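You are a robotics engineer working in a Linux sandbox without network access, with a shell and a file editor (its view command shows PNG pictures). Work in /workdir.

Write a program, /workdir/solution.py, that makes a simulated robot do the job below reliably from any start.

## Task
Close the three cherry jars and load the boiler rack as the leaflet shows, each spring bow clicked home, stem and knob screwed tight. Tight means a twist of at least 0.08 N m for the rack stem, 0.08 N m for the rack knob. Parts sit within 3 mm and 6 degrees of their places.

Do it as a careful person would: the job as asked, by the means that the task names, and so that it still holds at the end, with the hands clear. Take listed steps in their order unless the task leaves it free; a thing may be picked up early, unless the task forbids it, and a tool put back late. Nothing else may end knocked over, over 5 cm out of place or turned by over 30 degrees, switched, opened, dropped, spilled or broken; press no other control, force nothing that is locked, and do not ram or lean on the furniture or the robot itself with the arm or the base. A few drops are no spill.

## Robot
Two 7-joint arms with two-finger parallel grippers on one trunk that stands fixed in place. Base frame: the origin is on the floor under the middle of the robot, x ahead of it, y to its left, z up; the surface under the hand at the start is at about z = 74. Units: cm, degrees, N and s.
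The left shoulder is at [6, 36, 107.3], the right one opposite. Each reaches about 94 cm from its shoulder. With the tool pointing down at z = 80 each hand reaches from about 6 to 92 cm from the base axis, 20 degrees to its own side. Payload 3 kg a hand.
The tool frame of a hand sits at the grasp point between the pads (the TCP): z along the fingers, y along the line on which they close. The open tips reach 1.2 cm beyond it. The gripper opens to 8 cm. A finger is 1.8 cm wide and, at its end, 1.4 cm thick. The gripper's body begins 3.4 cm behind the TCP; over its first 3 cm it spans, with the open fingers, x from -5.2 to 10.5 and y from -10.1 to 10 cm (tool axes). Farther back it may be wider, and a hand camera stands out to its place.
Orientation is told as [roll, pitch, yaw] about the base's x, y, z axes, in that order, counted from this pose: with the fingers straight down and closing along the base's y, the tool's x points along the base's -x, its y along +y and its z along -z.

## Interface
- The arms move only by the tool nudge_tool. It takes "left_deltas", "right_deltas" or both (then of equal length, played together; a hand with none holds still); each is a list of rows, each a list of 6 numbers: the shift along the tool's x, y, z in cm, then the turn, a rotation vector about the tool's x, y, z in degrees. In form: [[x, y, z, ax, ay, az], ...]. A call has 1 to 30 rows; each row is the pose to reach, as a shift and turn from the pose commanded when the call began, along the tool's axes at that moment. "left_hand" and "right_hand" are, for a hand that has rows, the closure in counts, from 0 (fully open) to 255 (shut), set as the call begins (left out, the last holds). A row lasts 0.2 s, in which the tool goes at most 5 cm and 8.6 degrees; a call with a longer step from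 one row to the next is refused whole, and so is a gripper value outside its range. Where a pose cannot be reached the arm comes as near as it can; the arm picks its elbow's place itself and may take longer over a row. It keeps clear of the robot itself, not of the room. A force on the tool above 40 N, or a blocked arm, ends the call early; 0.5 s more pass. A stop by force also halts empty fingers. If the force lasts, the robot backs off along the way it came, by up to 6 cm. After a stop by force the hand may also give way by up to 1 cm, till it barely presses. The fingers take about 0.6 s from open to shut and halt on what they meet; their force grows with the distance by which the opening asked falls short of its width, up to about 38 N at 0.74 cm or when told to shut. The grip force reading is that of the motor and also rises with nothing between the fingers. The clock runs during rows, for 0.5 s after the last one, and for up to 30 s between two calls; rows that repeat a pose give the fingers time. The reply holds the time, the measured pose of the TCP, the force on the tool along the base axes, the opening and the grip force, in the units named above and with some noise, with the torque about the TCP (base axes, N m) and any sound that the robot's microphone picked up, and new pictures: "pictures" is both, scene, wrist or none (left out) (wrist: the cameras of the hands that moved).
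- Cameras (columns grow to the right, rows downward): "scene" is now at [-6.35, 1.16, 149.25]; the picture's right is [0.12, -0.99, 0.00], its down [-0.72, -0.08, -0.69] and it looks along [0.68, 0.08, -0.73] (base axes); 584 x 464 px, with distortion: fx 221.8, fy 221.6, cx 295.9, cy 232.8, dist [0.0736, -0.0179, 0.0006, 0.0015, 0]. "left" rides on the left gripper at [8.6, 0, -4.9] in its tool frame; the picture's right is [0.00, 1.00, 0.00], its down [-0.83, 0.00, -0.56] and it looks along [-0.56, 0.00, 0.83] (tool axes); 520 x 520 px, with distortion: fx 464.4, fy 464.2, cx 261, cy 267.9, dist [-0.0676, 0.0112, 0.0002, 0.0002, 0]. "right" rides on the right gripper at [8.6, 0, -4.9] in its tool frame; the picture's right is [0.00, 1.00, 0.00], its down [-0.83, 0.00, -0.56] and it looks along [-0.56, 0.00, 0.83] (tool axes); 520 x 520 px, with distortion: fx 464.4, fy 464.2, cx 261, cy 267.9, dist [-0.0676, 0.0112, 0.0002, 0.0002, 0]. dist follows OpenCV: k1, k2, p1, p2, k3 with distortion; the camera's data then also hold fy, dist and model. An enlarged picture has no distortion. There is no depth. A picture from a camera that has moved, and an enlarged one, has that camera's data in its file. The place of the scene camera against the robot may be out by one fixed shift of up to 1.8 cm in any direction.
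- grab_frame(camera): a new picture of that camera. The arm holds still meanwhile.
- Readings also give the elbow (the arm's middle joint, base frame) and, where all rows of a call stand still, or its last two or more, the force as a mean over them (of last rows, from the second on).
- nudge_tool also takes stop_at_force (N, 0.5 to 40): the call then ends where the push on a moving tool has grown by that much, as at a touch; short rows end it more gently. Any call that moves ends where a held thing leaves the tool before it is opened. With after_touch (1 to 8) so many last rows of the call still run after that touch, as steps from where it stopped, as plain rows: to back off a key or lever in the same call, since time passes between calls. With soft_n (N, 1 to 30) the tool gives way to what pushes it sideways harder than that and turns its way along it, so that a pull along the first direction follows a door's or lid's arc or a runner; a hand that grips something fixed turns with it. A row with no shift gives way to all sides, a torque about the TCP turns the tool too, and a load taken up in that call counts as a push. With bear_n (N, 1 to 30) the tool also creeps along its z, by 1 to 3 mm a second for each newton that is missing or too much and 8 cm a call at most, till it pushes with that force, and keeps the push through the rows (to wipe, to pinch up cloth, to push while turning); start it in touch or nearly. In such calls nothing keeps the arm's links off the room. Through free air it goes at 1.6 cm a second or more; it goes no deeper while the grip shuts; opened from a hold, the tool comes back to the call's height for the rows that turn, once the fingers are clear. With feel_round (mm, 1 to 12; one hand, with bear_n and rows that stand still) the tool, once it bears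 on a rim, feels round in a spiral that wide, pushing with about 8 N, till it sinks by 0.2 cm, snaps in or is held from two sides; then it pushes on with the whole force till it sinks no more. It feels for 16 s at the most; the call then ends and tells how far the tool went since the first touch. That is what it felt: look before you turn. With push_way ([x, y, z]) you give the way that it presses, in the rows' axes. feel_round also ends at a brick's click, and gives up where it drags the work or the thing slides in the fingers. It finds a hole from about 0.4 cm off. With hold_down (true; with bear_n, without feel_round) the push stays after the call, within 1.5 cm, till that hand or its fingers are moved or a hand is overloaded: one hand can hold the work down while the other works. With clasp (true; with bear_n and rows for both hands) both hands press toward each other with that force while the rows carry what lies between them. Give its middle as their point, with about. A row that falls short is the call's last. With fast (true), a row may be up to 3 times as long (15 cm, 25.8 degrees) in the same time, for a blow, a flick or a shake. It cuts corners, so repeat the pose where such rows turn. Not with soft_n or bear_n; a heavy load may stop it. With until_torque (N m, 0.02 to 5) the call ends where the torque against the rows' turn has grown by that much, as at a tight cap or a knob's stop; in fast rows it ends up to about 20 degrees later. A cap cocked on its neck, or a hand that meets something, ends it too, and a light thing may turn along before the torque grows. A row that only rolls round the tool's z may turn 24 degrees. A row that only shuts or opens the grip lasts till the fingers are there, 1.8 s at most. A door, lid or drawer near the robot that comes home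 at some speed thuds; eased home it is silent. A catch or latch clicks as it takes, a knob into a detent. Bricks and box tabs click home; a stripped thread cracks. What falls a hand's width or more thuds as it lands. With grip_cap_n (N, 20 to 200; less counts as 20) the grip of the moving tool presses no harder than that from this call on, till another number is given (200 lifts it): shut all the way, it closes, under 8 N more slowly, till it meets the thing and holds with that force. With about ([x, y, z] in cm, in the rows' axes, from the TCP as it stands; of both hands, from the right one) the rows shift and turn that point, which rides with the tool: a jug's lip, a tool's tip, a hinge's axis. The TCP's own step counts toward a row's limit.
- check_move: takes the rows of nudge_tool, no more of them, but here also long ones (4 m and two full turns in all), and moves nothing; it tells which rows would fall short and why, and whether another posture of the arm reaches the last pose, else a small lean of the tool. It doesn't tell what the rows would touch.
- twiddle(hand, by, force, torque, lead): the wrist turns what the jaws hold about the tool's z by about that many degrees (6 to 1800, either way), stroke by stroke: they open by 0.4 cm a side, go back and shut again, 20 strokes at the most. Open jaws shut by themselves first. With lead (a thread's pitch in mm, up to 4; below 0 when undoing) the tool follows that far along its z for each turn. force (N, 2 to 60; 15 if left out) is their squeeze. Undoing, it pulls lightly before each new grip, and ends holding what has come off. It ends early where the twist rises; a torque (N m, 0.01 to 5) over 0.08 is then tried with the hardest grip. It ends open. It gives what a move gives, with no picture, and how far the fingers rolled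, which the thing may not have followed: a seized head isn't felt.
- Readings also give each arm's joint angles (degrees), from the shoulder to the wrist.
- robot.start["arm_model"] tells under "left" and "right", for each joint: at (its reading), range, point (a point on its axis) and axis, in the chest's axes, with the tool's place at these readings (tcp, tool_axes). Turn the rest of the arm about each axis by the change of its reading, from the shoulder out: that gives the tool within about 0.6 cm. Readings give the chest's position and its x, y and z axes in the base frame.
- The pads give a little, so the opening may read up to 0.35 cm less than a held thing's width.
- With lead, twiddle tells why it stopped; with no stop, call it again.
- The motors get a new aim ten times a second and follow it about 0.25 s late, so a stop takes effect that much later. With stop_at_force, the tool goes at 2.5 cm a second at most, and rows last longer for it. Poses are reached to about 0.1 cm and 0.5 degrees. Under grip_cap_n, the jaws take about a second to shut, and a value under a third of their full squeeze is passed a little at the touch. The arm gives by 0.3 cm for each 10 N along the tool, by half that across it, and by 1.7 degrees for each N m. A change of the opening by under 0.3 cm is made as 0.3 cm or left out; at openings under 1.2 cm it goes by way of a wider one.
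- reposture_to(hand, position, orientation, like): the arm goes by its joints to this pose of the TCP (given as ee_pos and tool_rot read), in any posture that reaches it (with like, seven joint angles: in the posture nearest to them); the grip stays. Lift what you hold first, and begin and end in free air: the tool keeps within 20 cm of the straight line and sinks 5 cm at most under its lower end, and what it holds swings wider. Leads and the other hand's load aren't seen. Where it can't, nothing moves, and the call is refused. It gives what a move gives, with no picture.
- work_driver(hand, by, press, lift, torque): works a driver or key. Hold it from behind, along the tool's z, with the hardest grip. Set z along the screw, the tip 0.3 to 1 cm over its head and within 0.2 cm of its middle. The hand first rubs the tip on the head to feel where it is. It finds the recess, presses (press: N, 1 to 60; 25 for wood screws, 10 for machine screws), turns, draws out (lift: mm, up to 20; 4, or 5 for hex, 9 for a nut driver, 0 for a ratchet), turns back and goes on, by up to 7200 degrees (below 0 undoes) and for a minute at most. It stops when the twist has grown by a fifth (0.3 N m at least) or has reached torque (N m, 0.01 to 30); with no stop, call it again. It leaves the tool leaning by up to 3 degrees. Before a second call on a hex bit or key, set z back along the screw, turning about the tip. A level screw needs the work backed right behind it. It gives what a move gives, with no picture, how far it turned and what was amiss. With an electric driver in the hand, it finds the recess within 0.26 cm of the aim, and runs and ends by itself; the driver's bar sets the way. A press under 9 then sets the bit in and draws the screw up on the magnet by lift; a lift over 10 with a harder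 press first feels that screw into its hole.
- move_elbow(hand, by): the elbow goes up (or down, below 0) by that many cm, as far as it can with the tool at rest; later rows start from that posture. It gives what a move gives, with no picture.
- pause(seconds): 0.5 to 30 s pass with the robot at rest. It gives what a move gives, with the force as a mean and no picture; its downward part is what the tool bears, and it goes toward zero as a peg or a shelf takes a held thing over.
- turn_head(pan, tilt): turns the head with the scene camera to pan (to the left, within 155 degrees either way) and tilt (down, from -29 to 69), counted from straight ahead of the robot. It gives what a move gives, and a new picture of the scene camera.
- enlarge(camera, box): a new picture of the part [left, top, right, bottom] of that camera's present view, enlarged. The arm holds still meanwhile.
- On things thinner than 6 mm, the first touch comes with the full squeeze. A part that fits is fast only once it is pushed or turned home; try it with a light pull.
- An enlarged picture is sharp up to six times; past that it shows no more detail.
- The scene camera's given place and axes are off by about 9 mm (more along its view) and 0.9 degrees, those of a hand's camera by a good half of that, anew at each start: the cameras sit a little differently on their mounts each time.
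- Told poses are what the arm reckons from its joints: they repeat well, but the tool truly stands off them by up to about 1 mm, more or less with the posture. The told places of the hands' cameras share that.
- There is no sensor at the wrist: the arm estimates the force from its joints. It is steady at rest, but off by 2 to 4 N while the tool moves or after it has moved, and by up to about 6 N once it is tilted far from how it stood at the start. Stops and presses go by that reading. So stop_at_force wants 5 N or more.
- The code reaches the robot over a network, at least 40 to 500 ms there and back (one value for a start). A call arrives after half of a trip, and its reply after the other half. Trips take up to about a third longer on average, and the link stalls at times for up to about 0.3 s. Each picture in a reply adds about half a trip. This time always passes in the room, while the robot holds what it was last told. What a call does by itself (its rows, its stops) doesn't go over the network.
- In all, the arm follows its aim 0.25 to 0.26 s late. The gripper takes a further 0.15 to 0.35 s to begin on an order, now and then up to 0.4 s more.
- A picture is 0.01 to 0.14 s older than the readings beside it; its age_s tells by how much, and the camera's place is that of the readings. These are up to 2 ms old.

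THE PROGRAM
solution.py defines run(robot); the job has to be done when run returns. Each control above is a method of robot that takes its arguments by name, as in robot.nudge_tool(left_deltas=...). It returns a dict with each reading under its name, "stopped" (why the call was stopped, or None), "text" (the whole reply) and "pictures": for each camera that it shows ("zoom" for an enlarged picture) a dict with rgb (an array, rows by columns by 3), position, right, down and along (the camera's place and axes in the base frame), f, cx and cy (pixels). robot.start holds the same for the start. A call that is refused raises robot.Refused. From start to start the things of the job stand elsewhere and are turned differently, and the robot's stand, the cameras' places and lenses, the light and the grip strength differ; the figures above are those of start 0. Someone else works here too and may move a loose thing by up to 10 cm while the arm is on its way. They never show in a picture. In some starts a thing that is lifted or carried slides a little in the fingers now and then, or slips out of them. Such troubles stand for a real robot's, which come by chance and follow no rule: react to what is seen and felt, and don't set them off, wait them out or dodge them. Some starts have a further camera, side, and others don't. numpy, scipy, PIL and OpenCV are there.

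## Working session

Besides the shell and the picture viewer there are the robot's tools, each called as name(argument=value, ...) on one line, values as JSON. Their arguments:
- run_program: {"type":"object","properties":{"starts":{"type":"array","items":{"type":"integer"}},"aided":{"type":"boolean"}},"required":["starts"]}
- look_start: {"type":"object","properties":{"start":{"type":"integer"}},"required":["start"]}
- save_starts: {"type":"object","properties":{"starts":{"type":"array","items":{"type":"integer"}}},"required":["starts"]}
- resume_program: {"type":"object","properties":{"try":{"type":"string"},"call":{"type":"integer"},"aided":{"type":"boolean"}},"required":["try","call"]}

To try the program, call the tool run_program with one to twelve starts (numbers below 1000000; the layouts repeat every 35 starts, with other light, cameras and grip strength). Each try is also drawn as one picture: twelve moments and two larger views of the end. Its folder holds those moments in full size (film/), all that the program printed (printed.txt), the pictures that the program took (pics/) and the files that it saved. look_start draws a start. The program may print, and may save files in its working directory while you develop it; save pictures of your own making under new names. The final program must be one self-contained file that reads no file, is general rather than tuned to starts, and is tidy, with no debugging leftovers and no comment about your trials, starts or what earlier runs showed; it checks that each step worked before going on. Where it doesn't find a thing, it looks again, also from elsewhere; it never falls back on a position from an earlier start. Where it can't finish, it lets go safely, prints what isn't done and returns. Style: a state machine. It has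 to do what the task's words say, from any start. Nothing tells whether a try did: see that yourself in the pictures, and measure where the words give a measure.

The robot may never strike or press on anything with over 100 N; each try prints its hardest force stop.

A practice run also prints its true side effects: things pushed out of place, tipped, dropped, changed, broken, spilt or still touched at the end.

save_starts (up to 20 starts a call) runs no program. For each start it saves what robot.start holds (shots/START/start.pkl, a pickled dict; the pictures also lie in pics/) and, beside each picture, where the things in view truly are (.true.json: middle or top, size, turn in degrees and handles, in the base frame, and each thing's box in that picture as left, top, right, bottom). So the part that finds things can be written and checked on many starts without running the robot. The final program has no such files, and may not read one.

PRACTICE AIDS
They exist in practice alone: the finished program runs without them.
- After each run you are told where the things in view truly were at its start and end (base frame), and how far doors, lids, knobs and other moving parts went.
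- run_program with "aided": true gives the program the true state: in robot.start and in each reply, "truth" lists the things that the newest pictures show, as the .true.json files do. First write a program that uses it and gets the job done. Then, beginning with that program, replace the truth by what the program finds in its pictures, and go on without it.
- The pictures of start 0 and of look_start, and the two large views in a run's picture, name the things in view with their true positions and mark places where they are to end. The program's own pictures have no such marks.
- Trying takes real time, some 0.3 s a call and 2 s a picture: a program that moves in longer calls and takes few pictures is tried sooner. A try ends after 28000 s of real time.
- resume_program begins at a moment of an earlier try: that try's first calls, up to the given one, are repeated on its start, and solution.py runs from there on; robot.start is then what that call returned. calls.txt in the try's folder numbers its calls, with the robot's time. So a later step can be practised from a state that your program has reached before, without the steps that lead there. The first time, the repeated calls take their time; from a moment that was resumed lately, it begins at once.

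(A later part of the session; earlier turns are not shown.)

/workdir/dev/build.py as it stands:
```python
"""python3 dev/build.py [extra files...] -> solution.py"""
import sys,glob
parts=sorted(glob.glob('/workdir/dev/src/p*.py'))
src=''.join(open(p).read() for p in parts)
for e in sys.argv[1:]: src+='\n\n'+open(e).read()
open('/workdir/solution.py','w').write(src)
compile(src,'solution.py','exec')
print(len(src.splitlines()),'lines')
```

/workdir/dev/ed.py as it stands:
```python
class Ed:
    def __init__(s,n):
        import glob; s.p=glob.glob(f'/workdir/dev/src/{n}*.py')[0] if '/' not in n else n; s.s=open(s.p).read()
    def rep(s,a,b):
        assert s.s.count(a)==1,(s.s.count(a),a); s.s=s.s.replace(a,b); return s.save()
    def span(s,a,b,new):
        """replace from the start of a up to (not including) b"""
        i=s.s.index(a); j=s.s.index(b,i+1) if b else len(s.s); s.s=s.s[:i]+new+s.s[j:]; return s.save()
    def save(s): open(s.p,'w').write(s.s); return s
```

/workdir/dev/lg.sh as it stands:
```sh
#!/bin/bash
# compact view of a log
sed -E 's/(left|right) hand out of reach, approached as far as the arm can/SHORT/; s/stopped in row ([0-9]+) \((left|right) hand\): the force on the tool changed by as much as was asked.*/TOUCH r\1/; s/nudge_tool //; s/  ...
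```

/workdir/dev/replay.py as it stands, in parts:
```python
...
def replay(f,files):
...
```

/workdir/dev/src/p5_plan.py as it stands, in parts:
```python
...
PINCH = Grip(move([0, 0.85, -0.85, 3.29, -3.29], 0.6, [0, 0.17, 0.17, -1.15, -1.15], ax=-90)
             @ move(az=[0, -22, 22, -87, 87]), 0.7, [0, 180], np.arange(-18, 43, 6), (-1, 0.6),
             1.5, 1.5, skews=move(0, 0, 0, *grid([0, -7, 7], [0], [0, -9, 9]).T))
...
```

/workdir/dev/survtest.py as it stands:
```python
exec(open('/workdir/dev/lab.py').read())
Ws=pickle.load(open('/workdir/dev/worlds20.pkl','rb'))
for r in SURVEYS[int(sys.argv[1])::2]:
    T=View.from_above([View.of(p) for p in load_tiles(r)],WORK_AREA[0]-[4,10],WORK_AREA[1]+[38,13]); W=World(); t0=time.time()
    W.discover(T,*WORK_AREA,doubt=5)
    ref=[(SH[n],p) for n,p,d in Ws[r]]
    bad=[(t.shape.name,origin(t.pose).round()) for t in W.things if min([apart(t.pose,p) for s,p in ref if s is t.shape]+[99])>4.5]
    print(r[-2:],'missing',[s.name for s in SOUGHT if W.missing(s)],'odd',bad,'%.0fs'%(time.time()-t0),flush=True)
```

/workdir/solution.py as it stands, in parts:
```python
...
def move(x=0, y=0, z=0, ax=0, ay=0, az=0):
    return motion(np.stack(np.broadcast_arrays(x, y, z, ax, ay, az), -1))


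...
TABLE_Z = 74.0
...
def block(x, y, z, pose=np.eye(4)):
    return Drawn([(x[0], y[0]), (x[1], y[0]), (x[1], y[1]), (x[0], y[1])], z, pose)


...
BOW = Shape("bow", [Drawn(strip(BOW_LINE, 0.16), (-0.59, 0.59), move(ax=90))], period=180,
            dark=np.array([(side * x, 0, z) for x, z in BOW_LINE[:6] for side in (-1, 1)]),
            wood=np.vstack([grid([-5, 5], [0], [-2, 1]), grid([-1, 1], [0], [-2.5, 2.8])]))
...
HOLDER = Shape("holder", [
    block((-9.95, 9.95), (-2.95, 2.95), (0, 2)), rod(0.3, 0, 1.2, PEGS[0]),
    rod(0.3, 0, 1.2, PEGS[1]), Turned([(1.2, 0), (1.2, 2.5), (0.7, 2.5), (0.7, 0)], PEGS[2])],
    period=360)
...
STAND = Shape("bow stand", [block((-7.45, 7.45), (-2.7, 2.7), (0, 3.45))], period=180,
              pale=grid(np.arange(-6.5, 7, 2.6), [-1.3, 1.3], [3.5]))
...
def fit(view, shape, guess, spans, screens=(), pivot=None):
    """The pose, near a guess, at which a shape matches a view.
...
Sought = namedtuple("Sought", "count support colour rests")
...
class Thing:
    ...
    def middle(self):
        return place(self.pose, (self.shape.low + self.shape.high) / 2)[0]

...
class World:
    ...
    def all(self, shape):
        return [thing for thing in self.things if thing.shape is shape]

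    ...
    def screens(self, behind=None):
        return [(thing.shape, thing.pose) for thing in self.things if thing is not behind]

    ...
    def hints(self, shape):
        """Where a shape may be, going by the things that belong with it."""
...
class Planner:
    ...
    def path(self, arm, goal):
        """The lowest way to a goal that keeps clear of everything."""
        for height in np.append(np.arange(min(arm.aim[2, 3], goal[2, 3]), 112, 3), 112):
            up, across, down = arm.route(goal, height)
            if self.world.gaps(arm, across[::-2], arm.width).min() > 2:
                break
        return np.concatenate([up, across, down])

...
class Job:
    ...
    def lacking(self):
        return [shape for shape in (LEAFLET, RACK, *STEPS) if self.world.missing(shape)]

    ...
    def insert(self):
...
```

View /tmp/w.png

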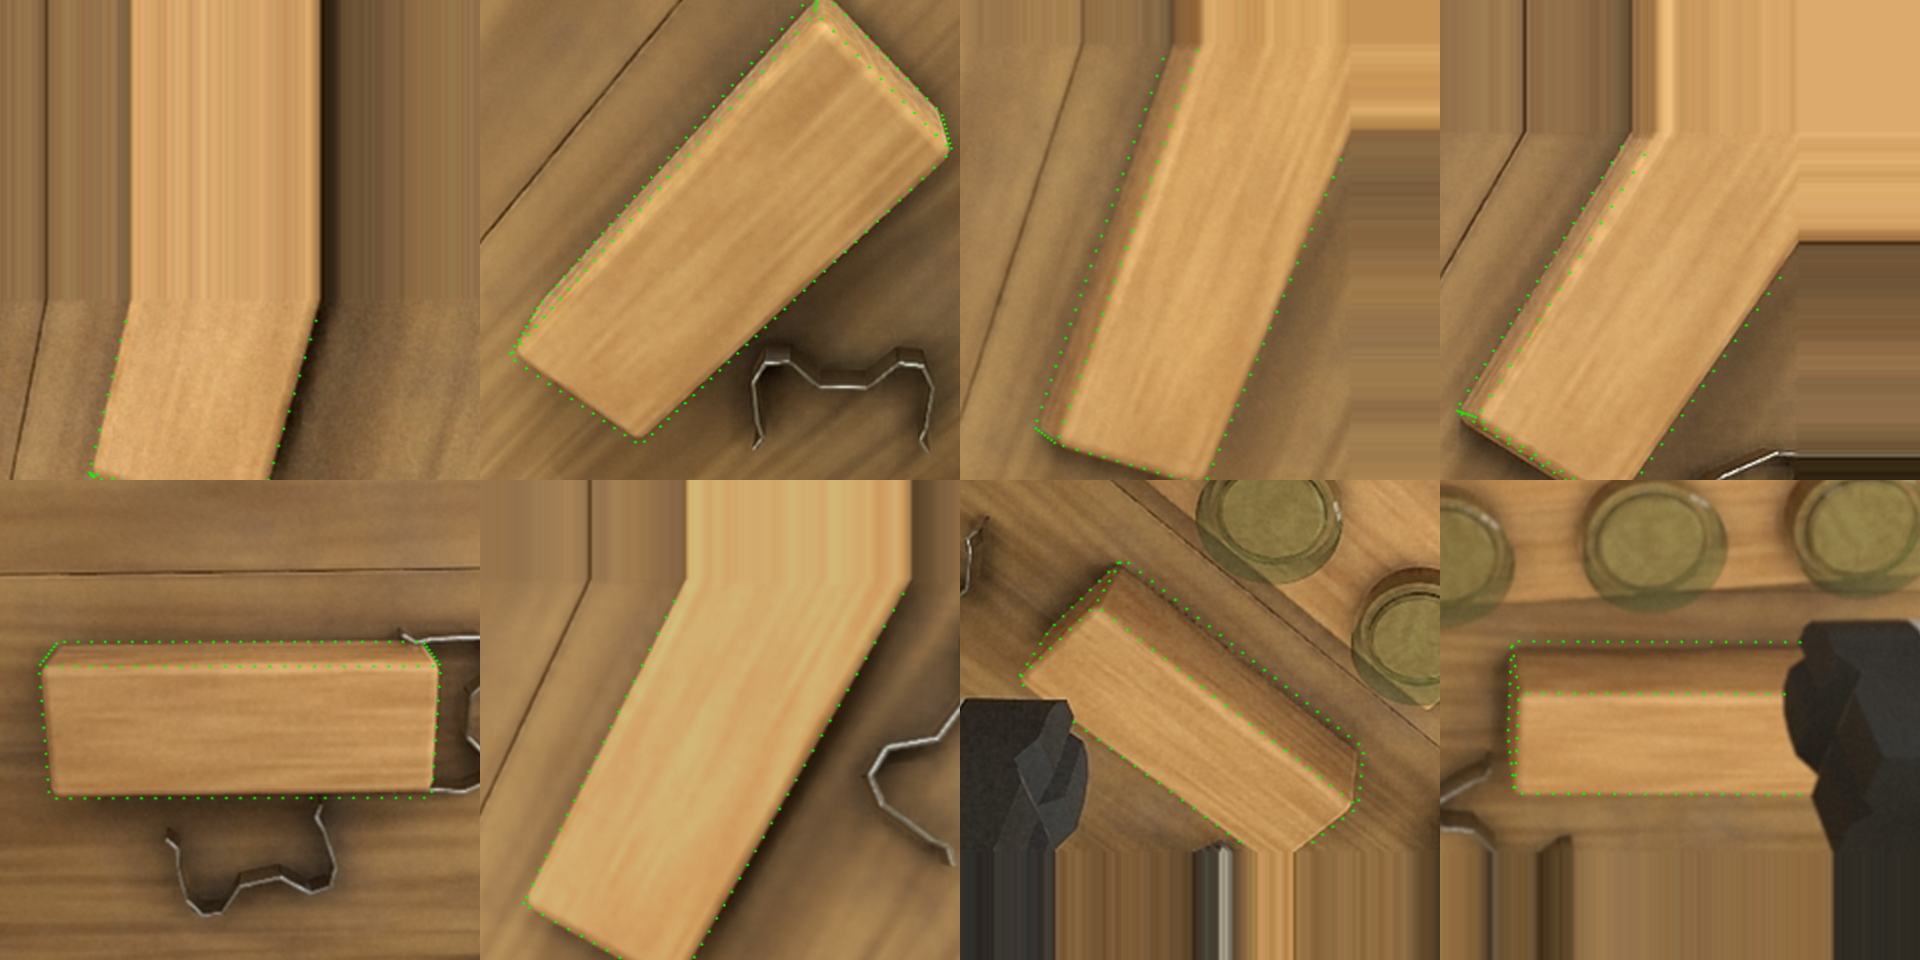

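```bash
cd /workdir; cat > /tmp/e6.py <<'E'
import sys; sys.path.insert(0,'/workdir/dev')
from ed import Ed
Ed('p1').rep("block((-7.5, 7.5), (-2.7, 2.7), (0, 3.5))","block((-7.43, 7.43), (-2.62, 2.62), (0, 3.45))").rep("move([-4.8, 0, 4.8], 0, 3.63","move([-5, 0, 5], 0, 3.63")
e=Ed('p4')
e.rep('''            fits = [fit(view, shape, hint, [1.2, 1.2, 0, 0, 0, 12], self.screens())._replace(colour=1)
                    for hint in self.hints(shape)]
''','''            fits = [fit(view, shape, hint, [2, 2, 0, 0, 0, 12], self.screens())
                    for hint in self.hints(shape)]
            if shape is BOW:  # its colours are those of a bow on the bare table
                fits = [found._replace(colour=1) for found in fits]
''')
e.rep("LID: Sought(3, 0.45, 0.45,","LID: Sought(3, 0.5, 0.45,")
e.rep("STAND: Sought(1, 0.5, 0.45,","STAND: Sought(1, 0.45, 0.45,")
e=Ed('p6')
e.rep('''        if self.last_seen is not None:
            spots = np.vstack([[*self.last_seen[:2], TABLE_Z + 2], spots])
            spots = spots[np.argsort(norm(spots - spots[0], axis=1))]
''','''        nearby = self.world.all(STAND if self.lacking() == [BOW] else HOLDER)
        likely = [self.last_seen] if self.last_seen is not None else [each.middle() for each in nearby]
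        spots = np.vstack([[*point[:2], TABLE_Z + 2] for point in likely] + [spots])
        spots, self.last_seen = spots[np.argsort(norm(spots - spots[0], axis=1))], None
''')
E
python3 /tmp/e6.py; (OMP_NUM_THREADS=1 python3 dev/survtest.py 0 > /tmp/a0 2>&1 &  OMP_NUM_THREADS=1 python3 dev/survtest.py 1 > /tmp/a1 2>&1; wait); sort /tmp/a0 /tmp/a1 | cut -c1-100 | grep -v "missing \[\] odd \[\]"; python3 dev/build.py dev/x_dev.py; python3 -m pyflakes solution.py 2>&1 | head
```

```text
35 missing ['lid'] odd [] 24s
36 missing ['bow'] odd [] 26s
37 missing [] odd [('rack', array([54.,  7., 74.]))] 23s
39 missing ['bow'] odd [('rack', array([64., -5., 74.]))] 23s
40 missing ['bow'] odd [] 23s
47 missing ['jar', 'bow'] odd [] 24s
52 missing ['bow'] odd [] 23s
54 missing ['bow'] odd [('thermometer', array([59., 38., 76.])), ('knob', array([60., 32., 76.])), (
1761 lines
python3.13: No module named pyflakes
```

run_program(starts=[70,71,72,73,74,75,77,80,81,82,86,89], aided=true)

```text
start 70: the program ran to its end; ended at 1874 s after 478 calls; force stops 0; side effects: none; picture: runs/033_start70/film.png
truly, at the start (base frame, cm): boiler rack middle [57.9, 3.7, 76.3], turned 179.0 degrees; cherry jar middle [42.1, 38.7, 78.1], turned -177.0 degrees; rubber ring middle [47.9, -14.9, 76.5], turned 175.0 degrees; glass lid middle [56.8, -15.7, 77.0], turned -95.0 degrees; cherry jar middle [41.5, 15.7, 78.1], turned -62.0 degrees; rubber ring middle [47.2, -23.4, 76.5], turned 175.0 degrees; glass lid middle [56.1, -24.1, 77.0], turned -95.0 degrees; cherry jar middle [53.3, 35.5, 78.1], turned -82.0 degrees; rubber ring middle [46.5, -31.9, 76.5], turned 175.0 degrees; glass lid middle [55.4, -32.6, 77.0], turned -95.0 degrees; boiler thermometer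 middle [72.4, 37.5, 84.2], turned -119.0 degrees; spring bow middle [71.2, -37.6, 74.6], turned 117.0 degrees; spring bow middle [74.9, -2.1, 74.6], turned -107.0 degrees; spring bow middle [77.6, -26.1, 74.6], turned 42.0 degrees; rack stem middle [65.6, 25.3, 83.1], turned -119.0 degrees; rack knob middle [69.0, 31.4, 78.1], turned -119.0 degrees
truly, at the end (base frame, cm): boiler rack middle [57.9, 3.7, 76.3], turned 179.0 degrees; cherry jar middle [53.1, 6.5, 79.3], turned 143.0 degrees; rubber ring middle [52.7, 6.8, 82.7], turned 147.0 degrees; glass lid middle [62.9, 6.3, 83.4], turned 47.0 degrees; cherry jar middle [57.9, -2.0, 79.3], turned 87.0 degrees; rubber ring middle [57.9, -2.6, 82.7], turned -91.0 degrees; glass lid middle [53.1, 6.5, 83.4], turned 117.0 degrees; cherry jar middle [62.9, 6.4, 79.3], turned -31.0 degrees; rubber ring middle [63.3, 6.5, 82.7], turned 29.0 degrees; glass lid middle [57.8, -2.0, 83.4], turned 167.0 degrees; boiler thermometer middle [51.5, 0.2, 83.4], turned -127.0 degrees; spring bow middle [53.1, 6.5, 83.3], turned -122.0 degrees; spring bow middle [57.9, -2.0, 83.3], turned 179.0 degrees; spring bow middle [62.9, 6.4, 83.3], turned 119.0 degrees; rack stem middle [57.9, 3.7, 82.9], turned 105.0 degrees; rack knob middle [57.9, 3.7, 90.9], turned 164.0 degrees
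The jars are closed and the rack is loaded.

start 71: the simulator could not run this start; take another

start 72: the program did not end by itself; ended at 73 s after 24 calls; force stops 0; side effects: none; picture: runs/033_start72/film.png
truly, at the start (base frame, cm): boiler rack middle [55.5, 5.4, 76.3], turned 171.0 degrees; cherry jar middle [59.7, 30.5, 78.1], turned 168.0 degrees; rubber ring middle [48.1, -16.6, 76.5], turned -152.0 degrees; glass lid middle [55.9, -12.3, 77.0], turned -62.0 degrees; cherry jar middle [67.6, 24.4, 78.1], turned 91.0 degrees; rubber ring middle [52.1, -24.0, 76.5], turned -152.0 degrees; glass lid middle [59.9, -19.8, 77.0], turned -62.0 degrees; cherry jar middle [38.7, 19.6, 78.1], turned 110.0 degrees; rubber ring middle [56.1, -31.5, 76.5], turned -152.0 degrees; glass lid middle [64.0, -27.3, 77.0], turned -62.0 degrees; boiler thermometer middle [76.4, 25.2, 84.2], turned -92.0 degrees; spring bow middle [78.5, -1.8, 74.6], turned -144.0 degrees; spring bow middle [92.9, -32.9, 74.6], turned 8.0 degrees; spring bow middle [69.9, -43.0, 74.6], turned -141.0 degrees; rack stem middle [76.0, 11.2, 83.1], turned -92.0 degrees; rack knob middle [76.2, 18.2, 78.1], turned -92.0 degrees
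truly, at the end (base frame, cm): boiler rack middle [55.5, 5.4, 76.3], turned 171.0 degrees; cherry jar middle [59.7, 30.5, 78.1], turned 168.0 degrees; rubber ring middle [48.1, -16.6, 76.5], turned -152.0 degrees; glass lid middle [55.9, -12.3, 77.0], turned -62.0 degrees; cherry jar middle [67.6, 24.4, 78.1], turned 91.0 degrees; rubber ring middle [52.1, -24.0, 76.5], turned -152.0 degrees; glass lid middle [59.9, -19.8, 77.0], turned -62.0 degrees; cherry jar middle [38.7, 19.6, 78.1], turned 110.0 degrees; rubber ring middle [56.1, -31.5, 76.5], turned -152.0 degrees; glass lid middle [64.0, -27.3, 77.0], turned -62.0 degrees; boiler thermometer middle [76.4, 25.2, 84.2], turned -92.0 degrees; spring bow middle [78.5, -1.8, 74.6], turned -144.0 degrees; spring bow middle [92.9, -32.9, 74.6], turned 8.0 degrees; spring bow middle [69.9, -43.0, 74.6], turned -141.0 degrees; rack stem middle [76.0, 11.2, 83.1], turned -92.0 degrees; rack knob middle [76.2, 18.2, 78.1], turned -92.0 degrees

start 73: the program ran to its end; ended at 1877 s after 488 calls; force stops 0; side effects: none; picture: runs/033_start73/film.png
truly, at the start (base frame, cm): boiler rack middle [56.4, 13.5, 76.3], turned -99.0 degrees; cherry jar middle [31.4, 19.0, 78.1], turned -170.0 degrees; rubber ring middle [45.3, -2.9, 76.5], turned 178.0 degrees; glass lid middle [54.2, -3.1, 77.0], turned -92.0 degrees; cherry jar middle [46.0, 37.2, 78.1], turned -82.0 degrees; rubber ring middle [45.1, -11.4, 76.5], turned 178.0 degrees; glass lid middle [54.0, -11.6, 77.0], turned -92.0 degrees; cherry jar middle [45.1, 52.5, 78.1], turned -90.0 degrees; rubber ring middle [44.8, -19.9, 76.5], turned 178.0 degrees; glass lid middle [53.7, -20.1, 77.0], turned -92.0 degrees; boiler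 thermometer middle [54.8, 43.4, 84.2], turned -77.0 degrees; spring bow middle [72.0, 16.6, 74.6], turned 115.0 degrees; spring bow middle [65.2, -26.0, 74.6], turned 59.0 degrees; spring bow middle [77.7, -13.0, 74.6], turned 141.0 degrees; rack stem middle [58.0, 29.8, 83.1], turned -77.0 degrees; rack knob middle [56.4, 36.6, 78.1], turned -77.0 degrees
truly, at the end (base frame, cm): boiler rack middle [56.4, 13.6, 76.3], turned -99.0 degrees; cherry jar middle [52.8, 9.2, 79.3], turned 61.0 degrees; rubber ring middle [54.3, 19.5, 82.7], turned 112.0 degrees; glass lid middle [52.9, 9.2, 83.4], turned -19.0 degrees; cherry jar middle [54.5, 19.0, 79.3], turned -151.0 degrees; rubber ring middle [52.5, 8.9, 82.7], turned -129.0 degrees; glass lid middle [54.5, 19.0, 83.4], turned -41.0 degrees; cherry jar middle [62.0, 12.6, 79.3], turned -24.0 degrees; rubber ring middle [62.4, 12.5, 82.7], turned -9.0 degrees; glass lid middle [62.0, 12.6, 83.4], turned -106.0 degrees; boiler thermometer middle [59.0, 6.8, 83.4], turned -124.0 degrees; spring bow middle [52.8, 9.2, 83.3], turned -39.0 degrees; spring bow middle [54.5, 19.0, 83.3], turned -159.0 degrees; spring bow middle [62.0, 12.6, 83.3], turned -99.0 degrees; rack stem middle [56.4, 13.6, 82.9], turned -23.0 degrees; rack knob middle [56.4, 13.6, 90.9], turned -148.0 degrees
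The jars are closed and the rack is loaded.

start 74: the program ran to its end; ended at 1538 s after 490 calls; force stops 0; side effects: none; picture: runs/033_start74/film.png
truly, at the start (base frame, cm): boiler rack middle [64.5, -3.9, 76.3], turned -18.0 degrees; cherry jar middle [41.0, 16.9, 78.1], turned 133.0 degrees; rubber ring middle [45.3, -26.5, 76.5], turned 172.0 degrees; glass lid middle [54.1, -27.8, 77.0], turned -98.0 degrees; cherry jar middle [77.1, 32.0, 78.1], turned -29.0 degrees; rubber ring middle [44.1, -34.9, 76.5], turned 172.0 degrees; glass lid middle [52.9, -36.2, 77.0], turned -98.0 degrees; cherry jar middle [76.9, 16.3, 78.1], turned 51.0 degrees; rubber ring middle [42.9, -43.4, 76.5], turned 172.0 degrees; glass lid middle [51.7, -44.6, 77.0], turned -98.0 degrees; boiler thermometer middle [60.6, 29.9, 84.2], turned -106.0 degrees; spring bow middle [75.5, -26.5, 74.6], turned 103.0 degrees; spring bow middle [66.9, -43.4, 74.6], turned -158.0 degrees; spring bow middle [68.8, -18.6, 74.6], turned 178.0 degrees; rack stem middle [56.6, 16.4, 83.1], turned -106.0 degrees; rack knob middle [58.6, 23.1, 78.1], turned -106.0 degrees
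truly, at the end (base frame, cm): boiler rack middle [64.5, -3.9, 76.3], turned -18.0 degrees; cherry jar middle [68.3, -8.1, 79.3], turned 70.0 degrees; rubber ring middle [58.5, -5.2, 82.7], turned -168.0 degrees; cherry jar middle [66.4, 1.4, 79.3], turned 155.0 degrees; rubber ring middle [66.5, 1.8, 82.7], turned 71.0 degrees; glass lid middle [59.0, -5.1, 83.4], turned -130.0 degrees; cherry jar middle [59.0, -5.1, 79.3], turned -117.0 degrees; rubber ring middle [68.6, -8.4, 82.7], turned -48.0 degrees; boiler thermometer middle [60.6, 29.9, 84.2], turned -106.0 degrees; spring bow middle [75.5, -26.5, 74.6], turned 103.0 degrees; spring bow middle [66.4, 1.4, 83.3], turned 162.0 degrees; spring bow middle [68.8, -18.6, 74.6], turned 178.0 degrees; rack stem middle [56.6, 16.4, 83.1], turned -106.0 degrees; rack knob middle [58.6, 23.1, 78.1], turned -106.0 degrees
check: the ring doesn't sit right
Not in place: 2 x bow, 1 x stem, 1 x knob, 1 x thermometer.

start 75: the program ran to its end; ended at 1781 s after 525 calls; force stops 0; side effects: none; picture: runs/033_start75/film.png
truly, at the start (base frame, cm): boiler rack middle [64.9, 14.2, 76.3], turned -164.0 degrees; cherry jar middle [80.7, 48.6, 78.1], turned 94.0 degrees; rubber ring middle [50.2, -8.4, 76.5], turned -171.0 degrees; glass lid middle [59.0, -7.1, 77.0], turned -81.0 degrees; cherry jar middle [53.1, 40.9, 78.1], turned 176.0 degrees; rubber ring middle [51.5, -16.8, 76.5], turned -171.0 degrees; glass lid middle [60.3, -15.5, 77.0], turned -81.0 degrees; cherry jar middle [45.9, 13.6, 78.1], turned -156.0 degrees; rubber ring middle [52.8, -25.2, 76.5], turned -171.0 degrees; glass lid middle [61.6, -23.9, 77.0], turned -81.0 degrees; boiler thermometer middle [66.9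, 50.0, 84.2], turned -78.0 degrees; spring bow middle [80.7, -3.2, 74.6], turned -97.0 degrees; spring bow middle [78.8, -21.1, 74.6], turned 10.0 degrees; spring bow middle [86.7, -12.9, 74.6], turned 24.0 degrees; rack stem middle [69.8, 36.3, 83.1], turned -78.0 degrees; rack knob middle [68.3, 43.2, 78.1], turned -78.0 degrees
truly, at the end (base frame, cm): boiler rack middle [64.9, 14.2, 76.3], turned -164.0 degrees; cherry jar middle [59.5, 15.7, 79.3], turned -47.0 degrees; rubber ring middle [69.3, 18.7, 82.7], turned 46.0 degrees; glass lid middle [59.6, 15.7, 83.4], turned -150.0 degrees; cherry jar middle [68.8, 18.3, 79.3], turned -138.0 degrees; rubber ring middle [66.7, 8.5, 82.7], turned -74.0 degrees; glass lid middle [68.9, 18.3, 83.4], turned 84.0 degrees; cherry jar middle [66.6, 8.9, 79.3], turned 152.0 degrees; rubber ring middle [59.1, 15.9, 82.7], turned 165.0 degrees; glass lid middle [66.6, 9.0, 83.4], turned -37.0 degrees; boiler thermometer middle [59.8, 9.0, 83.4], turned -69.0 degrees; spring bow middle [68.8, 18.3, 83.3], turned -44.0 degrees; spring bow middle [66.6, 8.9, 83.3], turned -164.0 degrees; spring bow middle [59.5, 15.7, 83.3], turned 76.0 degrees; rack stem middle [64.9, 14.2, 82.9], turned 32.0 degrees; rack knob middle [64.9, 14.2, 90.9], turned 166.0 degrees
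insert: the ring didn't go home
The jars are closed and the rack is loaded.

start 77: the simulator could not run this start; take another

start 80: the simulator could not run this start; take another

start 81: the program ran to its end; ended at 1796 s after 505 calls; force stops 0; side effects: none; picture: runs/033_start81/film.png
truly, at the start (base frame, cm): boiler rack middle [71.3, -3.0, 76.3], turned -4.0 degrees; cherry jar middle [54.2, 39.1, 78.1], turned 82.0 degrees; rubber ring middle [60.1, -22.7, 76.5], turned -177.0 degrees; glass lid middle [69.0, -22.1, 77.0], turned -87.0 degrees; cherry jar middle [56.1, 11.6, 78.1], turned -104.0 degrees; rubber ring middle [60.6, -31.2, 76.5], turned -177.0 degrees; glass lid middle [69.5, -30.6, 77.0], turned -87.0 degrees; cherry jar middle [78.6, 40.6, 78.1], turned -42.0 degrees; rubber ring middle [61.1, -39.6, 76.5], turned -177.0 degrees; glass lid middle [70.0, -39.1, 77.0], turned -87.0 degrees; boiler thermometer middle [73.7, 26.4, 84.2], turned -104.0 degrees; spring bow middle [86.2, -33.5, 74.6], turned 44.0 degrees; spring bow middle [49.4, -5.9, 74.6], turned 94.0 degrees; spring bow middle [40.4, -9.0, 74.6], turned -160.0 degrees; rack stem middle [70.2, 12.8, 83.1], turned -104.0 degrees; rack knob middle [71.9, 19.6, 78.1], turned -104.0 degrees
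truly, at the end (base frame, cm): boiler rack middle [71.4, -3.1, 76.3], turned -4.0 degrees; cherry jar middle [66.4, -5.6, 79.3], turned -103.0 degrees; rubber ring middle [66.0, -5.8, 82.7], turned -155.0 degrees; glass lid middle [71.9, 2.4, 83.4], turned -57.0 degrees; cherry jar middle [76.0, -6.3, 79.3], turned -25.0 degrees; rubber ring middle [71.9, 2.9, 82.7], turned 86.0 degrees; glass lid middle [76.1, -6.4, 83.4], turned -8.0 degrees; cherry jar middle [71.9, 2.5, 79.3], turned -91.0 degrees; rubber ring middle [76.5, -6.5, 82.7], turned -34.0 degrees; glass lid middle [66.4, -5.7, 83.4], turned -83.0 degrees; boiler thermometer middle [78.0, 0.0, 83.4], turned -138.0 degrees; spring bow middle [66.4, -5.6, 83.3], turned 116.0 degrees; spring bow middle [76.0, -6.3, 83.3], turned 56.0 degrees; spring bow middle [71.9, 2.5, 83.3], turned -4.0 degrees; rack stem middle [71.4, -3.1, 82.9], turned -28.0 degrees; rack knob middle [71.4, -3.1, 90.9], turned 179.0 degrees
The jars are closed and the rack is loaded.

start 82: the simulator could not run this start; take another

start 86: the simulator could not run this start; take another

start 89: the program ran to its end; ended at 1726 s after 547 calls; force stops 0; side effects: none; picture: runs/033_start89/film.png
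truly, at the start (base frame, cm): boiler rack middle [42.3, 10.8, 76.3], turned -86.0 degrees; cherry jar middle [49.5, 26.1, 78.1], turned 22.0 degrees; rubber ring middle [43.7, -9.1, 76.5], turned -163.0 degrees; glass lid middle [52.3, -6.5, 77.0], turned -73.0 degrees; cherry jar middle [75.2, 23.7, 78.1], turned 117.0 degrees; rubber ring middle [46.2, -17.2, 76.5], turned -163.0 degrees; glass lid middle [54.7, -14.6, 77.0], turned -73.0 degrees; cherry jar middle [55.8, 38.4, 78.1], turned 116.0 degrees; rubber ring middle [48.6, -25.3, 76.5], turned -163.0 degrees; glass lid middle [57.2, -22.7, 77.0], turned -73.0 degrees; boiler thermometer middle [64.9, 37.5, 84.2], turned -90.0 degrees; spring bow middle [69.0, -35.4, 74.6], turned 157.0 degrees; spring bow middle [75.3, -22.4, 74.6], turned 2.0 degrees; spring bow middle [64.7, 5.6, 74.6], turned -29.0 degrees; rack stem middle [64.8, 23.5, 83.1], turned -90.0 degrees; rack knob middle [64.9, 30.5, 78.1], turned -90.0 degrees
truly, at the end (base frame, cm): boiler rack middle [42.3, 10.8, 76.3], turned -86.0 degrees; cherry jar middle [39.3, 15.5, 79.3], turned 144.0 degrees; rubber ring middle [39.1, 15.9, 82.7], turned 124.0 degrees; glass lid middle [39.3, 15.5, 83.4], turned -93.0 degrees; cherry jar middle [40.0, 5.7, 79.3], turned 47.0 degrees; rubber ring middle [48.5, 11.2, 82.7], turned 4.0 degrees; cherry jar middle [48.0, 11.1, 79.3], turned -45.0 degrees; rubber ring middle [39.8, 5.2, 82.7], turned -115.0 degrees; glass lid middle [48.0, 11.1, 83.4], turned 109.0 degrees; boiler thermometer middle [64.9, 37.5, 84.2], turned -90.0 degrees; spring bow middle [48.0, 11.1, 83.3], turned 94.0 degrees; spring bow middle [40.0, 5.7, 83.3], turned 154.0 degrees; spring bow middle [39.3, 15.5, 83.3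], turned 34.0 degrees; rack stem middle [66.7, 13.3, 74.8], turned -168.0 degrees; rack knob middle [64.9, 30.5, 78.1], turned -90.0 degrees
carry: stopped in row 6 (left hand): the held thing left the tool; the commanded pose is now the measured one
search: the right arm fell short
Not in place: 1 x stem, 1 x knob, 1 x thermometer.
```

```bash
cd /workdir; free -m; cat /sys/fs/cgroup/memory.events /sys/fs/cgroup/memory.peak /sys/fs/cgroup/memory.max 2>/dev/null; ls runs | grep 033; tail -5 runs/033_start72/log.txt | dev/lg.sh; cat runs/033_start72/printed.txt; tail -3 runs/033_start72/calls.txt; for s in 70 73 74 75 81 89; do tail -1 runs/033_start$s/log.txt; done
```

```text
               total        used        free      shared  buff/cache   available
Mem:            3984         325        3622          13         264        3658
Swap:              0           0           0
033_start70
033_start71
033_start72
033_start73
033_start74
033_start75
033_start77
033_start80
033_start81
033_start82
033_start86
033_start89
 missing []
[9] t=9.3 anchor
 [11] rack ok sup=.67 sh=1.00 mv[.72 1.18 -1.02] err=[-.17 -.06 -.97] dyaw=-.4 tilt=.0/0
[11] t=4.1 choose
[11] t=4.1 calibrate
22 67.2 s enlarge
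23 72.4 s nudge_tool
24 72.5 s enlarge
cpu 284.873771911
cpu 270.251751448
cpu 282.152742068
cpu 303.246550787
cpu 303.04425325
cpu 280.307415441
```

```bash
cd /workdir; grep -n -B14 -A12 '!! check' runs/033_start74/log.txt | dev/lg.sh; tail -32 runs/033_start74/log.txt | dev/lg.sh
```

```text
140- [205] ring ok sup=.78/.78 sh=.61 mv[.03 .04 -.01] err=[.05 .04 0.] dyaw=-.0 tilt=.0/0
141-[205] t=794.0 grasp
142-[210] t=806.5 carry
143- [213] rack ok sup=.73/.72 sh=.45 mv[-.01 -.02 -0.] err=[-.08 -.02 .05] dyaw=-.1 tilt=.0/0
144- [213] jar ok sup=.47/.46 sh=.35 mv[.02 -.06 -0.] err=[-.04 -.06 0.] tilt=.0/0
145- [216] rack ok sup=.81/.81 sh=.32 mv[.02 -.02 -0.] err=[-.06 -.04 .05] dyaw=-.1 tilt=.0/0
146- [216] jar ok sup=.46/.38W sh=.11 mv[.19 -.09 -0.] err=[.17 -.18 0.] tilt=.0/0
147- [219] rack ok sup=.84/.84 sh=.31 mv[.01 0. -0.] err=[-.04 -.04 .05] dyaw=-.1 tilt=.0/0
148- [219] jar FAIL sup=.55/.50W sh=.09 mv[.15 -.06 0.] err=[.34 -.23 0.] tilt=.0/0
149-[220] t=827.1 insert
150-[221] t=83.0 release
151-[223] t=833.8 check
152- [225] rack ok sup=.69/.69 sh=.46 mv[-.02 .01 0.] err=[-.06 -.02 .05] dyaw=-.1 tilt=.0/0
153- [225] ring ok sup=.83/.62W sh=.62 mv[.01 -.04 .54] err=[-.07 -.08 .06] dyaw=-.1 tilt=8.9/10
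154:!! check: the ring doesn't sit right
155-[225] t=835.2 recover
156-[227] t=841.7 choose
157- PLAN ring at [68.38 -8.31 83.14] right cost=1.1 tilt=9 roll=-106 i=0 
158-[227] t=841.7 locate
159- [230] ring ok sup=.75/.75 sh=1.00 mv[-0. .08 -.09] err=[-.08 -0. -.04] dyaw=-.2 tilt=8.9/10
160- [232] ring ok sup=.75/.75 sh=1.00 mv[.02 -.04 -.04] err=[-.05 -.05 -.07] dyaw=-.2 tilt=8.9/10
161-[232] t=853.6 grasp
162-[237] t=867.2 carry
163- [239] held ring ok sup=.83/.83 sh=.97 mv[-.06 .04 -.06] err=[-.05 -.01 -.01] dyaw=-.0 tilt=.7/1
164- [239] rack ok sup=.73/.73 sh=.26 mv[.01 .01 -0.] err=[-.05 -.02 .05] dyaw=-.0 tilt=.0/0
165- [239] jar ok sup=.67/.67 sh=.83 mv[-.18 .17 -0.] err=[.01 .02 0.] tilt=.0/0
166- [242] held ring ok sup=.82/.82 sh=.96 mv[-0. -0. -0.] err=[-.06 .04 -.05] dyaw=-.1 tilt=.2/0
 [366] bow ok sup=.75 sh=.82 mv[-.15 .04 0.] err=[-.07 -0. 0.] dyaw=.6 tilt=9.0/90
[366] t=1214.8 choose
 PLAN bow at [68.76 -17.67 74.6] right cost=1.5 tilt=0 roll=29 i=0 handover
[366] t=1214.8 locate
 [368] bow ok sup=.79/.80 sh=.58 mv[.01 -.05 .02] err=[-.06 -.05 .02] dyaw=.3 tilt=9.0/90
 [370] bow FAIL sup=.00/.00W sh=.00 mv[0. 0. 0.] err=[-.06 -.05 .02] dyaw=.3 tilt=9.0/90
[371] t=1225.1 search
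 missing []
[377] t=1237.5 choose
[377] t=1237.5 review
 [379] bow ok sup=.75 sh=.81 mv[-.02 -.05 0.] err=[-.04 -.02 0.] dyaw=.4 tilt=9.0/90
[379] t=1241.6 choose
 PLAN bow at [68.79 -17.69 74.6] right cost=1.5 tilt=0 roll=29 i=0 handover
[379] t=1241.6 locate
 [381] bow ok sup=.80/.80 sh=.57 mv[-.01 -.03 .01] err=[-.05 -.06 .01] dyaw=.4 tilt=9.0/90
 [383] bow FAIL sup=.00/.00W sh=.00 mv[0. 0. 0.] err=[-.05 -.06 .01] dyaw=.4 tilt=9.0/90
[384] t=1251.5 search
 missing []
[390] t=1263.4 choose
[390] t=1263.4 review
 [392] bow ok sup=.76 sh=.82 mv[-.1 .01 0.] err=[-.06 -.01 0.] dyaw=.7 tilt=9.0/90
[392] t=1268.0 choose
 PLAN bow at [68.76 -17.68 74.6] right cost=1.5 tilt=0 roll=29 i=0 handover
[392] t=1268.0 locate
 [394] bow ok sup=.82/.82 sh=.57 mv[.01 -.04 .01] err=[-.05 -.05 .01] dyaw=.4 tilt=9.0/90
 [396] bow FAIL sup=.00/.00W sh=.00 mv[0. 0. 0.] err=[-.05 -.05 .01] dyaw=.4 tilt=9.0/90
[397] t=1277.7 search
 [415] elbow left off [11.51 -9.91 3.38] roll -22 -> [5.4 -4.03 .68] -10 moved [.03 -.05 -0. -0. -0. .1]
 missing ['bow']
[489] t=1533.7 let_go
!! Not in place: 2 x bow, 1 x stem, 1 x knob, 1 x thermometer.
cpu 282.152742068
```

```bash
cd /workdir; grep -n -B12 -A8 '!! insert' runs/033_start75/log.txt | dev/lg.sh; grep -n -B9 -A22 '!! carry' runs/033_start89/log.txt | dev/lg.sh; grep -c . runs/033_start*/log.txt; grep -h -E "FAIL|elbow|reposture" runs/033_start{70,73,75,81,89}/log.txt | dev/lg.sh | head -30; grep -c reposture runs/033_start*/calls.txt
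```

```text
169- [208] held ring ok sup=.75/.75 sh=.95 mv[-.1 -.01 -.02] err=[-.01 .01 -.01] dyaw=-.9 tilt=.3/0
170- [208] rack ok sup=.61/.61 sh=.13 mv[.01 -.04 -0.] err=[.06 .06 .05] dyaw=-.4 tilt=.0/0
171- [208] jar ok sup=.65/.65 sh=.76 mv[.01 .02 -0.] err=[.05 .07 0.] tilt=.0/0
172- [211] held ring ok sup=.76/.77 sh=.95 mv[-0. -0. 0.] err=[-.02 .01 -.08] dyaw=-.4 tilt=.4/0
173- [211] rack ok sup=.61/.61 sh=.12 mv[-.02 0. 0.] err=[.04 .06 .05] dyaw=-.4 tilt=.0/0
174- [211] jar ok sup=.60/.60 sh=.68 mv[.01 -0. 0.] err=[.03 .07 0.] tilt=.0/0
175- [214] held ring ok sup=.77/.77 sh=.95 mv[0. -0. -0.] err=[.03 -0. -.02] dyaw=-.2 tilt=.1/0
176- [214] rack ok sup=.55/.56 sh=.11 mv[.04 -.01 -0.] err=[.08 .05 .05] dyaw=-.3 tilt=.0/0
177- [214] jar ok sup=.59/.59 sh=.71 mv[.01 0. -0.] err=[.08 .06 -0.] tilt=.0/0
178-[215] t=724.5 insert
179- [216] left p=[55.81, 16.67, 83.93] F=[-1.6, 1.6, 1.0] w=1.07 TOUCH r7
180- [217] left p=[55.81, 16.66, 83.92] F=[-1.6, 1.4, .7] w=1.07 TOUCH r3
181:!! insert: the ring didn't go home
182-[217] t=728.6 recover
183-[218] t=731.2 carry
184- [220] held ring ok sup=.76/.76 sh=.98 mv[-0. -0. 0.] err=[.07 .05 -.02] dyaw=-.3 tilt=.1/0
185- [220] rack ok sup=.64/.64 sh=.16 mv[-.01 -.01 -0.] err=[.07 .04 .05] dyaw=-.5 tilt=.0/0
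186- [220] jar ok sup=.60/.60 sh=.74 mv[.02 -.01 -0.] err=[.1 .04 -0.] tilt=.0/0
187- [223] held ring ok sup=.77/.76 sh=.98 mv[-0. -0. 0.] err=[.04 .07 -.05] dyaw=-.2 tilt=.2/0
188- [223] rack ok sup=.60/.60 sh=.12 mv[-.01 .01 -0.] err=[.06 .05 .05] dyaw=-.4 tilt=.0/0
189- [223] jar ok sup=.60/.60 sh=.67 mv[-0. .01 -0.] err=[.08 .05 -0.] tilt=.0/0
299- [393] bow ok sup=.66/.68 sh=.98 mv[.04 -.14 .05] err=[.03 .02 -.05] dyaw=.3 tilt=.3/0
300-[393] t=1335.8 choose
301- PLAN stem at [64.85 23.48 76.] left cost=.4 tilt=0 roll=41 i=17 
302-[393] t=1335.8 locate
303- [395] stem ok sup=.68/.68 sh=1.00 mv[-.03 0. -.01] err=[.03 -.02 -.01] tilt=.1/0
304- [397] stem ok sup=.72/.72 sh=1.00 mv[.01 0. -0.] err=[.05 -.02 -.01] tilt=.2/0
305-[397] t=1347.5 grasp
306-[402] t=136.4 carry
307- [403] left p=[61.45, 2.54, 101.67] F=[.5, 1.4, 1.0] w=.0 stopped in row 6 (left hand): the held thing left the tool; the commanded pose is now the {'heard': 'thud'}
308:!! carry: stopped in row 6 (left hand): the held thing left the tool; the commanded pose is now the measured one
309-[403] t=1363.2 recover
310- [404] left p=[61.42, 2.53, 106.68] F=[-.2, .5, -.5] w=.0 {'heard': 'thud'}
311-[404] t=1365.7 search
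312- [451] right p=[29.37, 35.56, 102.45] F=[.7, -1.5, -1.5] w=7.98 q=[66.2, 42.1, 9.2, 63.6, -6.6, 74.6, 45.1] {'SHORT': 'row 15 (row 15: the arm would meet the other arm; short by .4 cm and .0 degrees)'}
313-!! search: the right arm fell short
314-[451] t=1491.0 recover
315-[453] t=1495.4 choose
316-[453] t=1495.4 search
317- [538] elbow right off [13.04 11.73 4.56] roll 26 -> [4.57 3.2 .46] 8 moved [-.05 .03 .03 0. -0. -0.]
318- missing ['stem']
319-[545] t=1718.0 let_go
320-!! Not in place: 1 x stem, 1 x knob, 1 x thermometer.
321-cpu 28.307415441
runs/033_start70/log.txt:371
runs/033_start71/log.txt:25
runs/033_start72/log.txt:6
runs/033_start73/log.txt:376
runs/033_start74/log.txt:294
runs/033_start75/log.txt:419
runs/033_start77/log.txt:6
runs/033_start80/log.txt:6
runs/033_start81/log.txt:376
runs/033_start82/log.txt:6
runs/033_start86/log.txt:6
runs/033_start89/log.txt:321
 [56] elbow right off [13.31 11.97 4.77] roll 27 -> [5.54 4.03 .67] 10 moved [-.08 -.01 -0. 0. -0. -0.]
 [78] elbow right off [-8.5 3.89 3.1] roll 19 -> [-2.73 1.08 .51] 6 moved [-.04 -.03 -.04 -.02 -.02 .06]
 [101] elbow left off [11.02 -9.23 3.05] roll -21 -> [4.22 -3.02 .37] -8 moved [0. -.05 .02 -0. 0. .1]
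 [253] elbow right off [14.62 14.04 6.2] roll 30 -> [3.83 2.72 .32] 7 moved [-.02 .02 .02 0. -0. 0.]
 [296] elbow right off [-9.22 18.4 8.32] roll 43 -> [-.89 2.92 1.21] 4 moved [.01 -.02 -.02 0. 0. 0.]
 [336] elbow right off [-12.67 23.88 15.28] roll 68 -> [-2.08 5.19 1.49] 7 moved [-.01 .01 .02 -0. -0. 0.]
 [340] move_elbow left p=[44.0, .15, 97.36] F=[1.6, -3.4, 2.8] w=6.73 q=[123.9, -13.7, -83.2, 142.6, 66.0, 22.6, -111.7] {'SHORT': 'row 1'}
 [340] elbow left off [-1.24 -14.96 7.14] roll -41 -> [-3.59 -6.29 2.42] -9 moved [.03 .06 .03 -.07 .2 -.07]
 [352] move_elbow left p=[57.97, -2.01, 9.93] F=[1.4, -.4, .5] w=7.83 q=[163.7, -48.5, -117.4, 102.6, -49.1, 6.8, -26.0] {'SHORT': 'row 1'}
 [352] elbow left off [-1.93 -14.66 8.5] roll -32 -> [-9.74 -13.02 6.44] -29 moved [.06 -.02 .01 -.08 -.08 .05]
 [366] elbow left off [14.49 -13.67 6.07] roll -29 -> [5.26 -3.73 .57] -10 moved [.06 .01 -.03 -0. -0. -0.]
 [379] elbow right off [-9.8 19.56 9.51] roll 48 -> [-1.75 4.63 1.39] 6 moved [-.06 .03 .02 0. -0. 0.]
 [411] elbow left off [2.74 17.26 6.74] roll 31 -> [.78 5.24 .7] 10 moved [-.04 0. 0. -.2 -0. -.1]
 [80] elbow right off [12.49 11.17 4.18] roll 25 -> [4. 2.86 .38] 7 moved [-.01 0. .01 0. 0. -0.]
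 [110] elbow right off [-12.8 6.22 4.36] roll 28 -> [-3.9 1.7 .59] 9 moved [.02 .01 -.04 -0. .1 0.]
 [231] rack FAIL sup=.72/.72W sh=.04 mv[-0. .03 -0.] err=[.05 .09 .05] dyaw=.1 tilt=.0/0
 [242] elbow right off [11.39 -14.89 7.47] roll -36 -> [1.98 -3.18 .47] -9 moved [.04 .03 -0. -.1 -.1 -0.]
 [60] elbow right off [12.62 11.19 4.25] roll 25 -> [5.04 3.66 .53] 9 moved [-.02 .03 0. -.1 .1 0.]
 [106] jar FAIL sup=.11/.06W sh=1.00 mv[.81 -.93 -0.] err=[-2.33 5.19 -.02] tilt=.0/0
 [365] elbow right off [-13.67 27.62 24.21] roll 81 -> [-1.27 4.32 1.5] 6 moved [-.01 -0. .01 -0. -.1 -0.]
 [383] bow FAIL sup=.08/.06W sh=1.00 mv[-.41 -.2 0.] err=[-2.33 -18.19 0.] dyaw=-71.6 tilt=9.0/90
 [419] elbow right off [-13.16 8.17 6.1] roll 30 -> [-3.46 1.81 .61] 9 moved [.03 -.04 -.04 -0. 0. 0.]
 [423] elbow left off [13.17 -11.88 4.74] roll -26 -> [4.6 -3.34 .46] -8 moved [-.05 .01 .01 0. 0. .1]
 [237] elbow right off [3.78 -9.31 5.01] roll -22 -> [1.05 -2.65 .66] -6 moved [.01 -.04 .01 -.01 .01 .03]
 [322] elbow left off [-11.58 -24.77 16.32] roll -68 -> [-1.57 -5.07 1.63] -7 moved [-.01 -0. .04 -0. -0. -0.]
 [56] elbow right off [12.08 1.56 3.79] roll 24 -> [5.25 3.86 .57] 10 moved [.02 .04 .02 0. 0. -0.]
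 [80] jar FAIL sup=.09/.06W sh=1.00 mv[-.28 .02 0.] err=[5.27 1.68 0.] tilt=.0/0
 [216] rack FAIL sup=.70/.66W sh=.03 mv[.02 -.01 0.] err=[.04 -.02 .05] dyaw=-1.3 tilt=.0/0
 [293] elbow right off [14.04 13.19 5.62] roll 28 -> [4.77 3.46 .54] 9 moved [-.01 .03 .05 -.1 .1 -0.]
 [379] elbow right off [-8.08 18.5 8.28] roll 40 -> [-1.03 3.84 1.39] 5 moved [-.03 -.02 .06 -0. 0. 0.]
runs/033_start70/calls.txt:3
runs/033_start72/calls.txt:0
runs/033_start73/calls.txt:0
runs/033_start74/calls.txt:1
runs/033_start75/calls.txt:2
runs/033_start81/calls.txt:1
runs/033_start89/calls.txt:1
```

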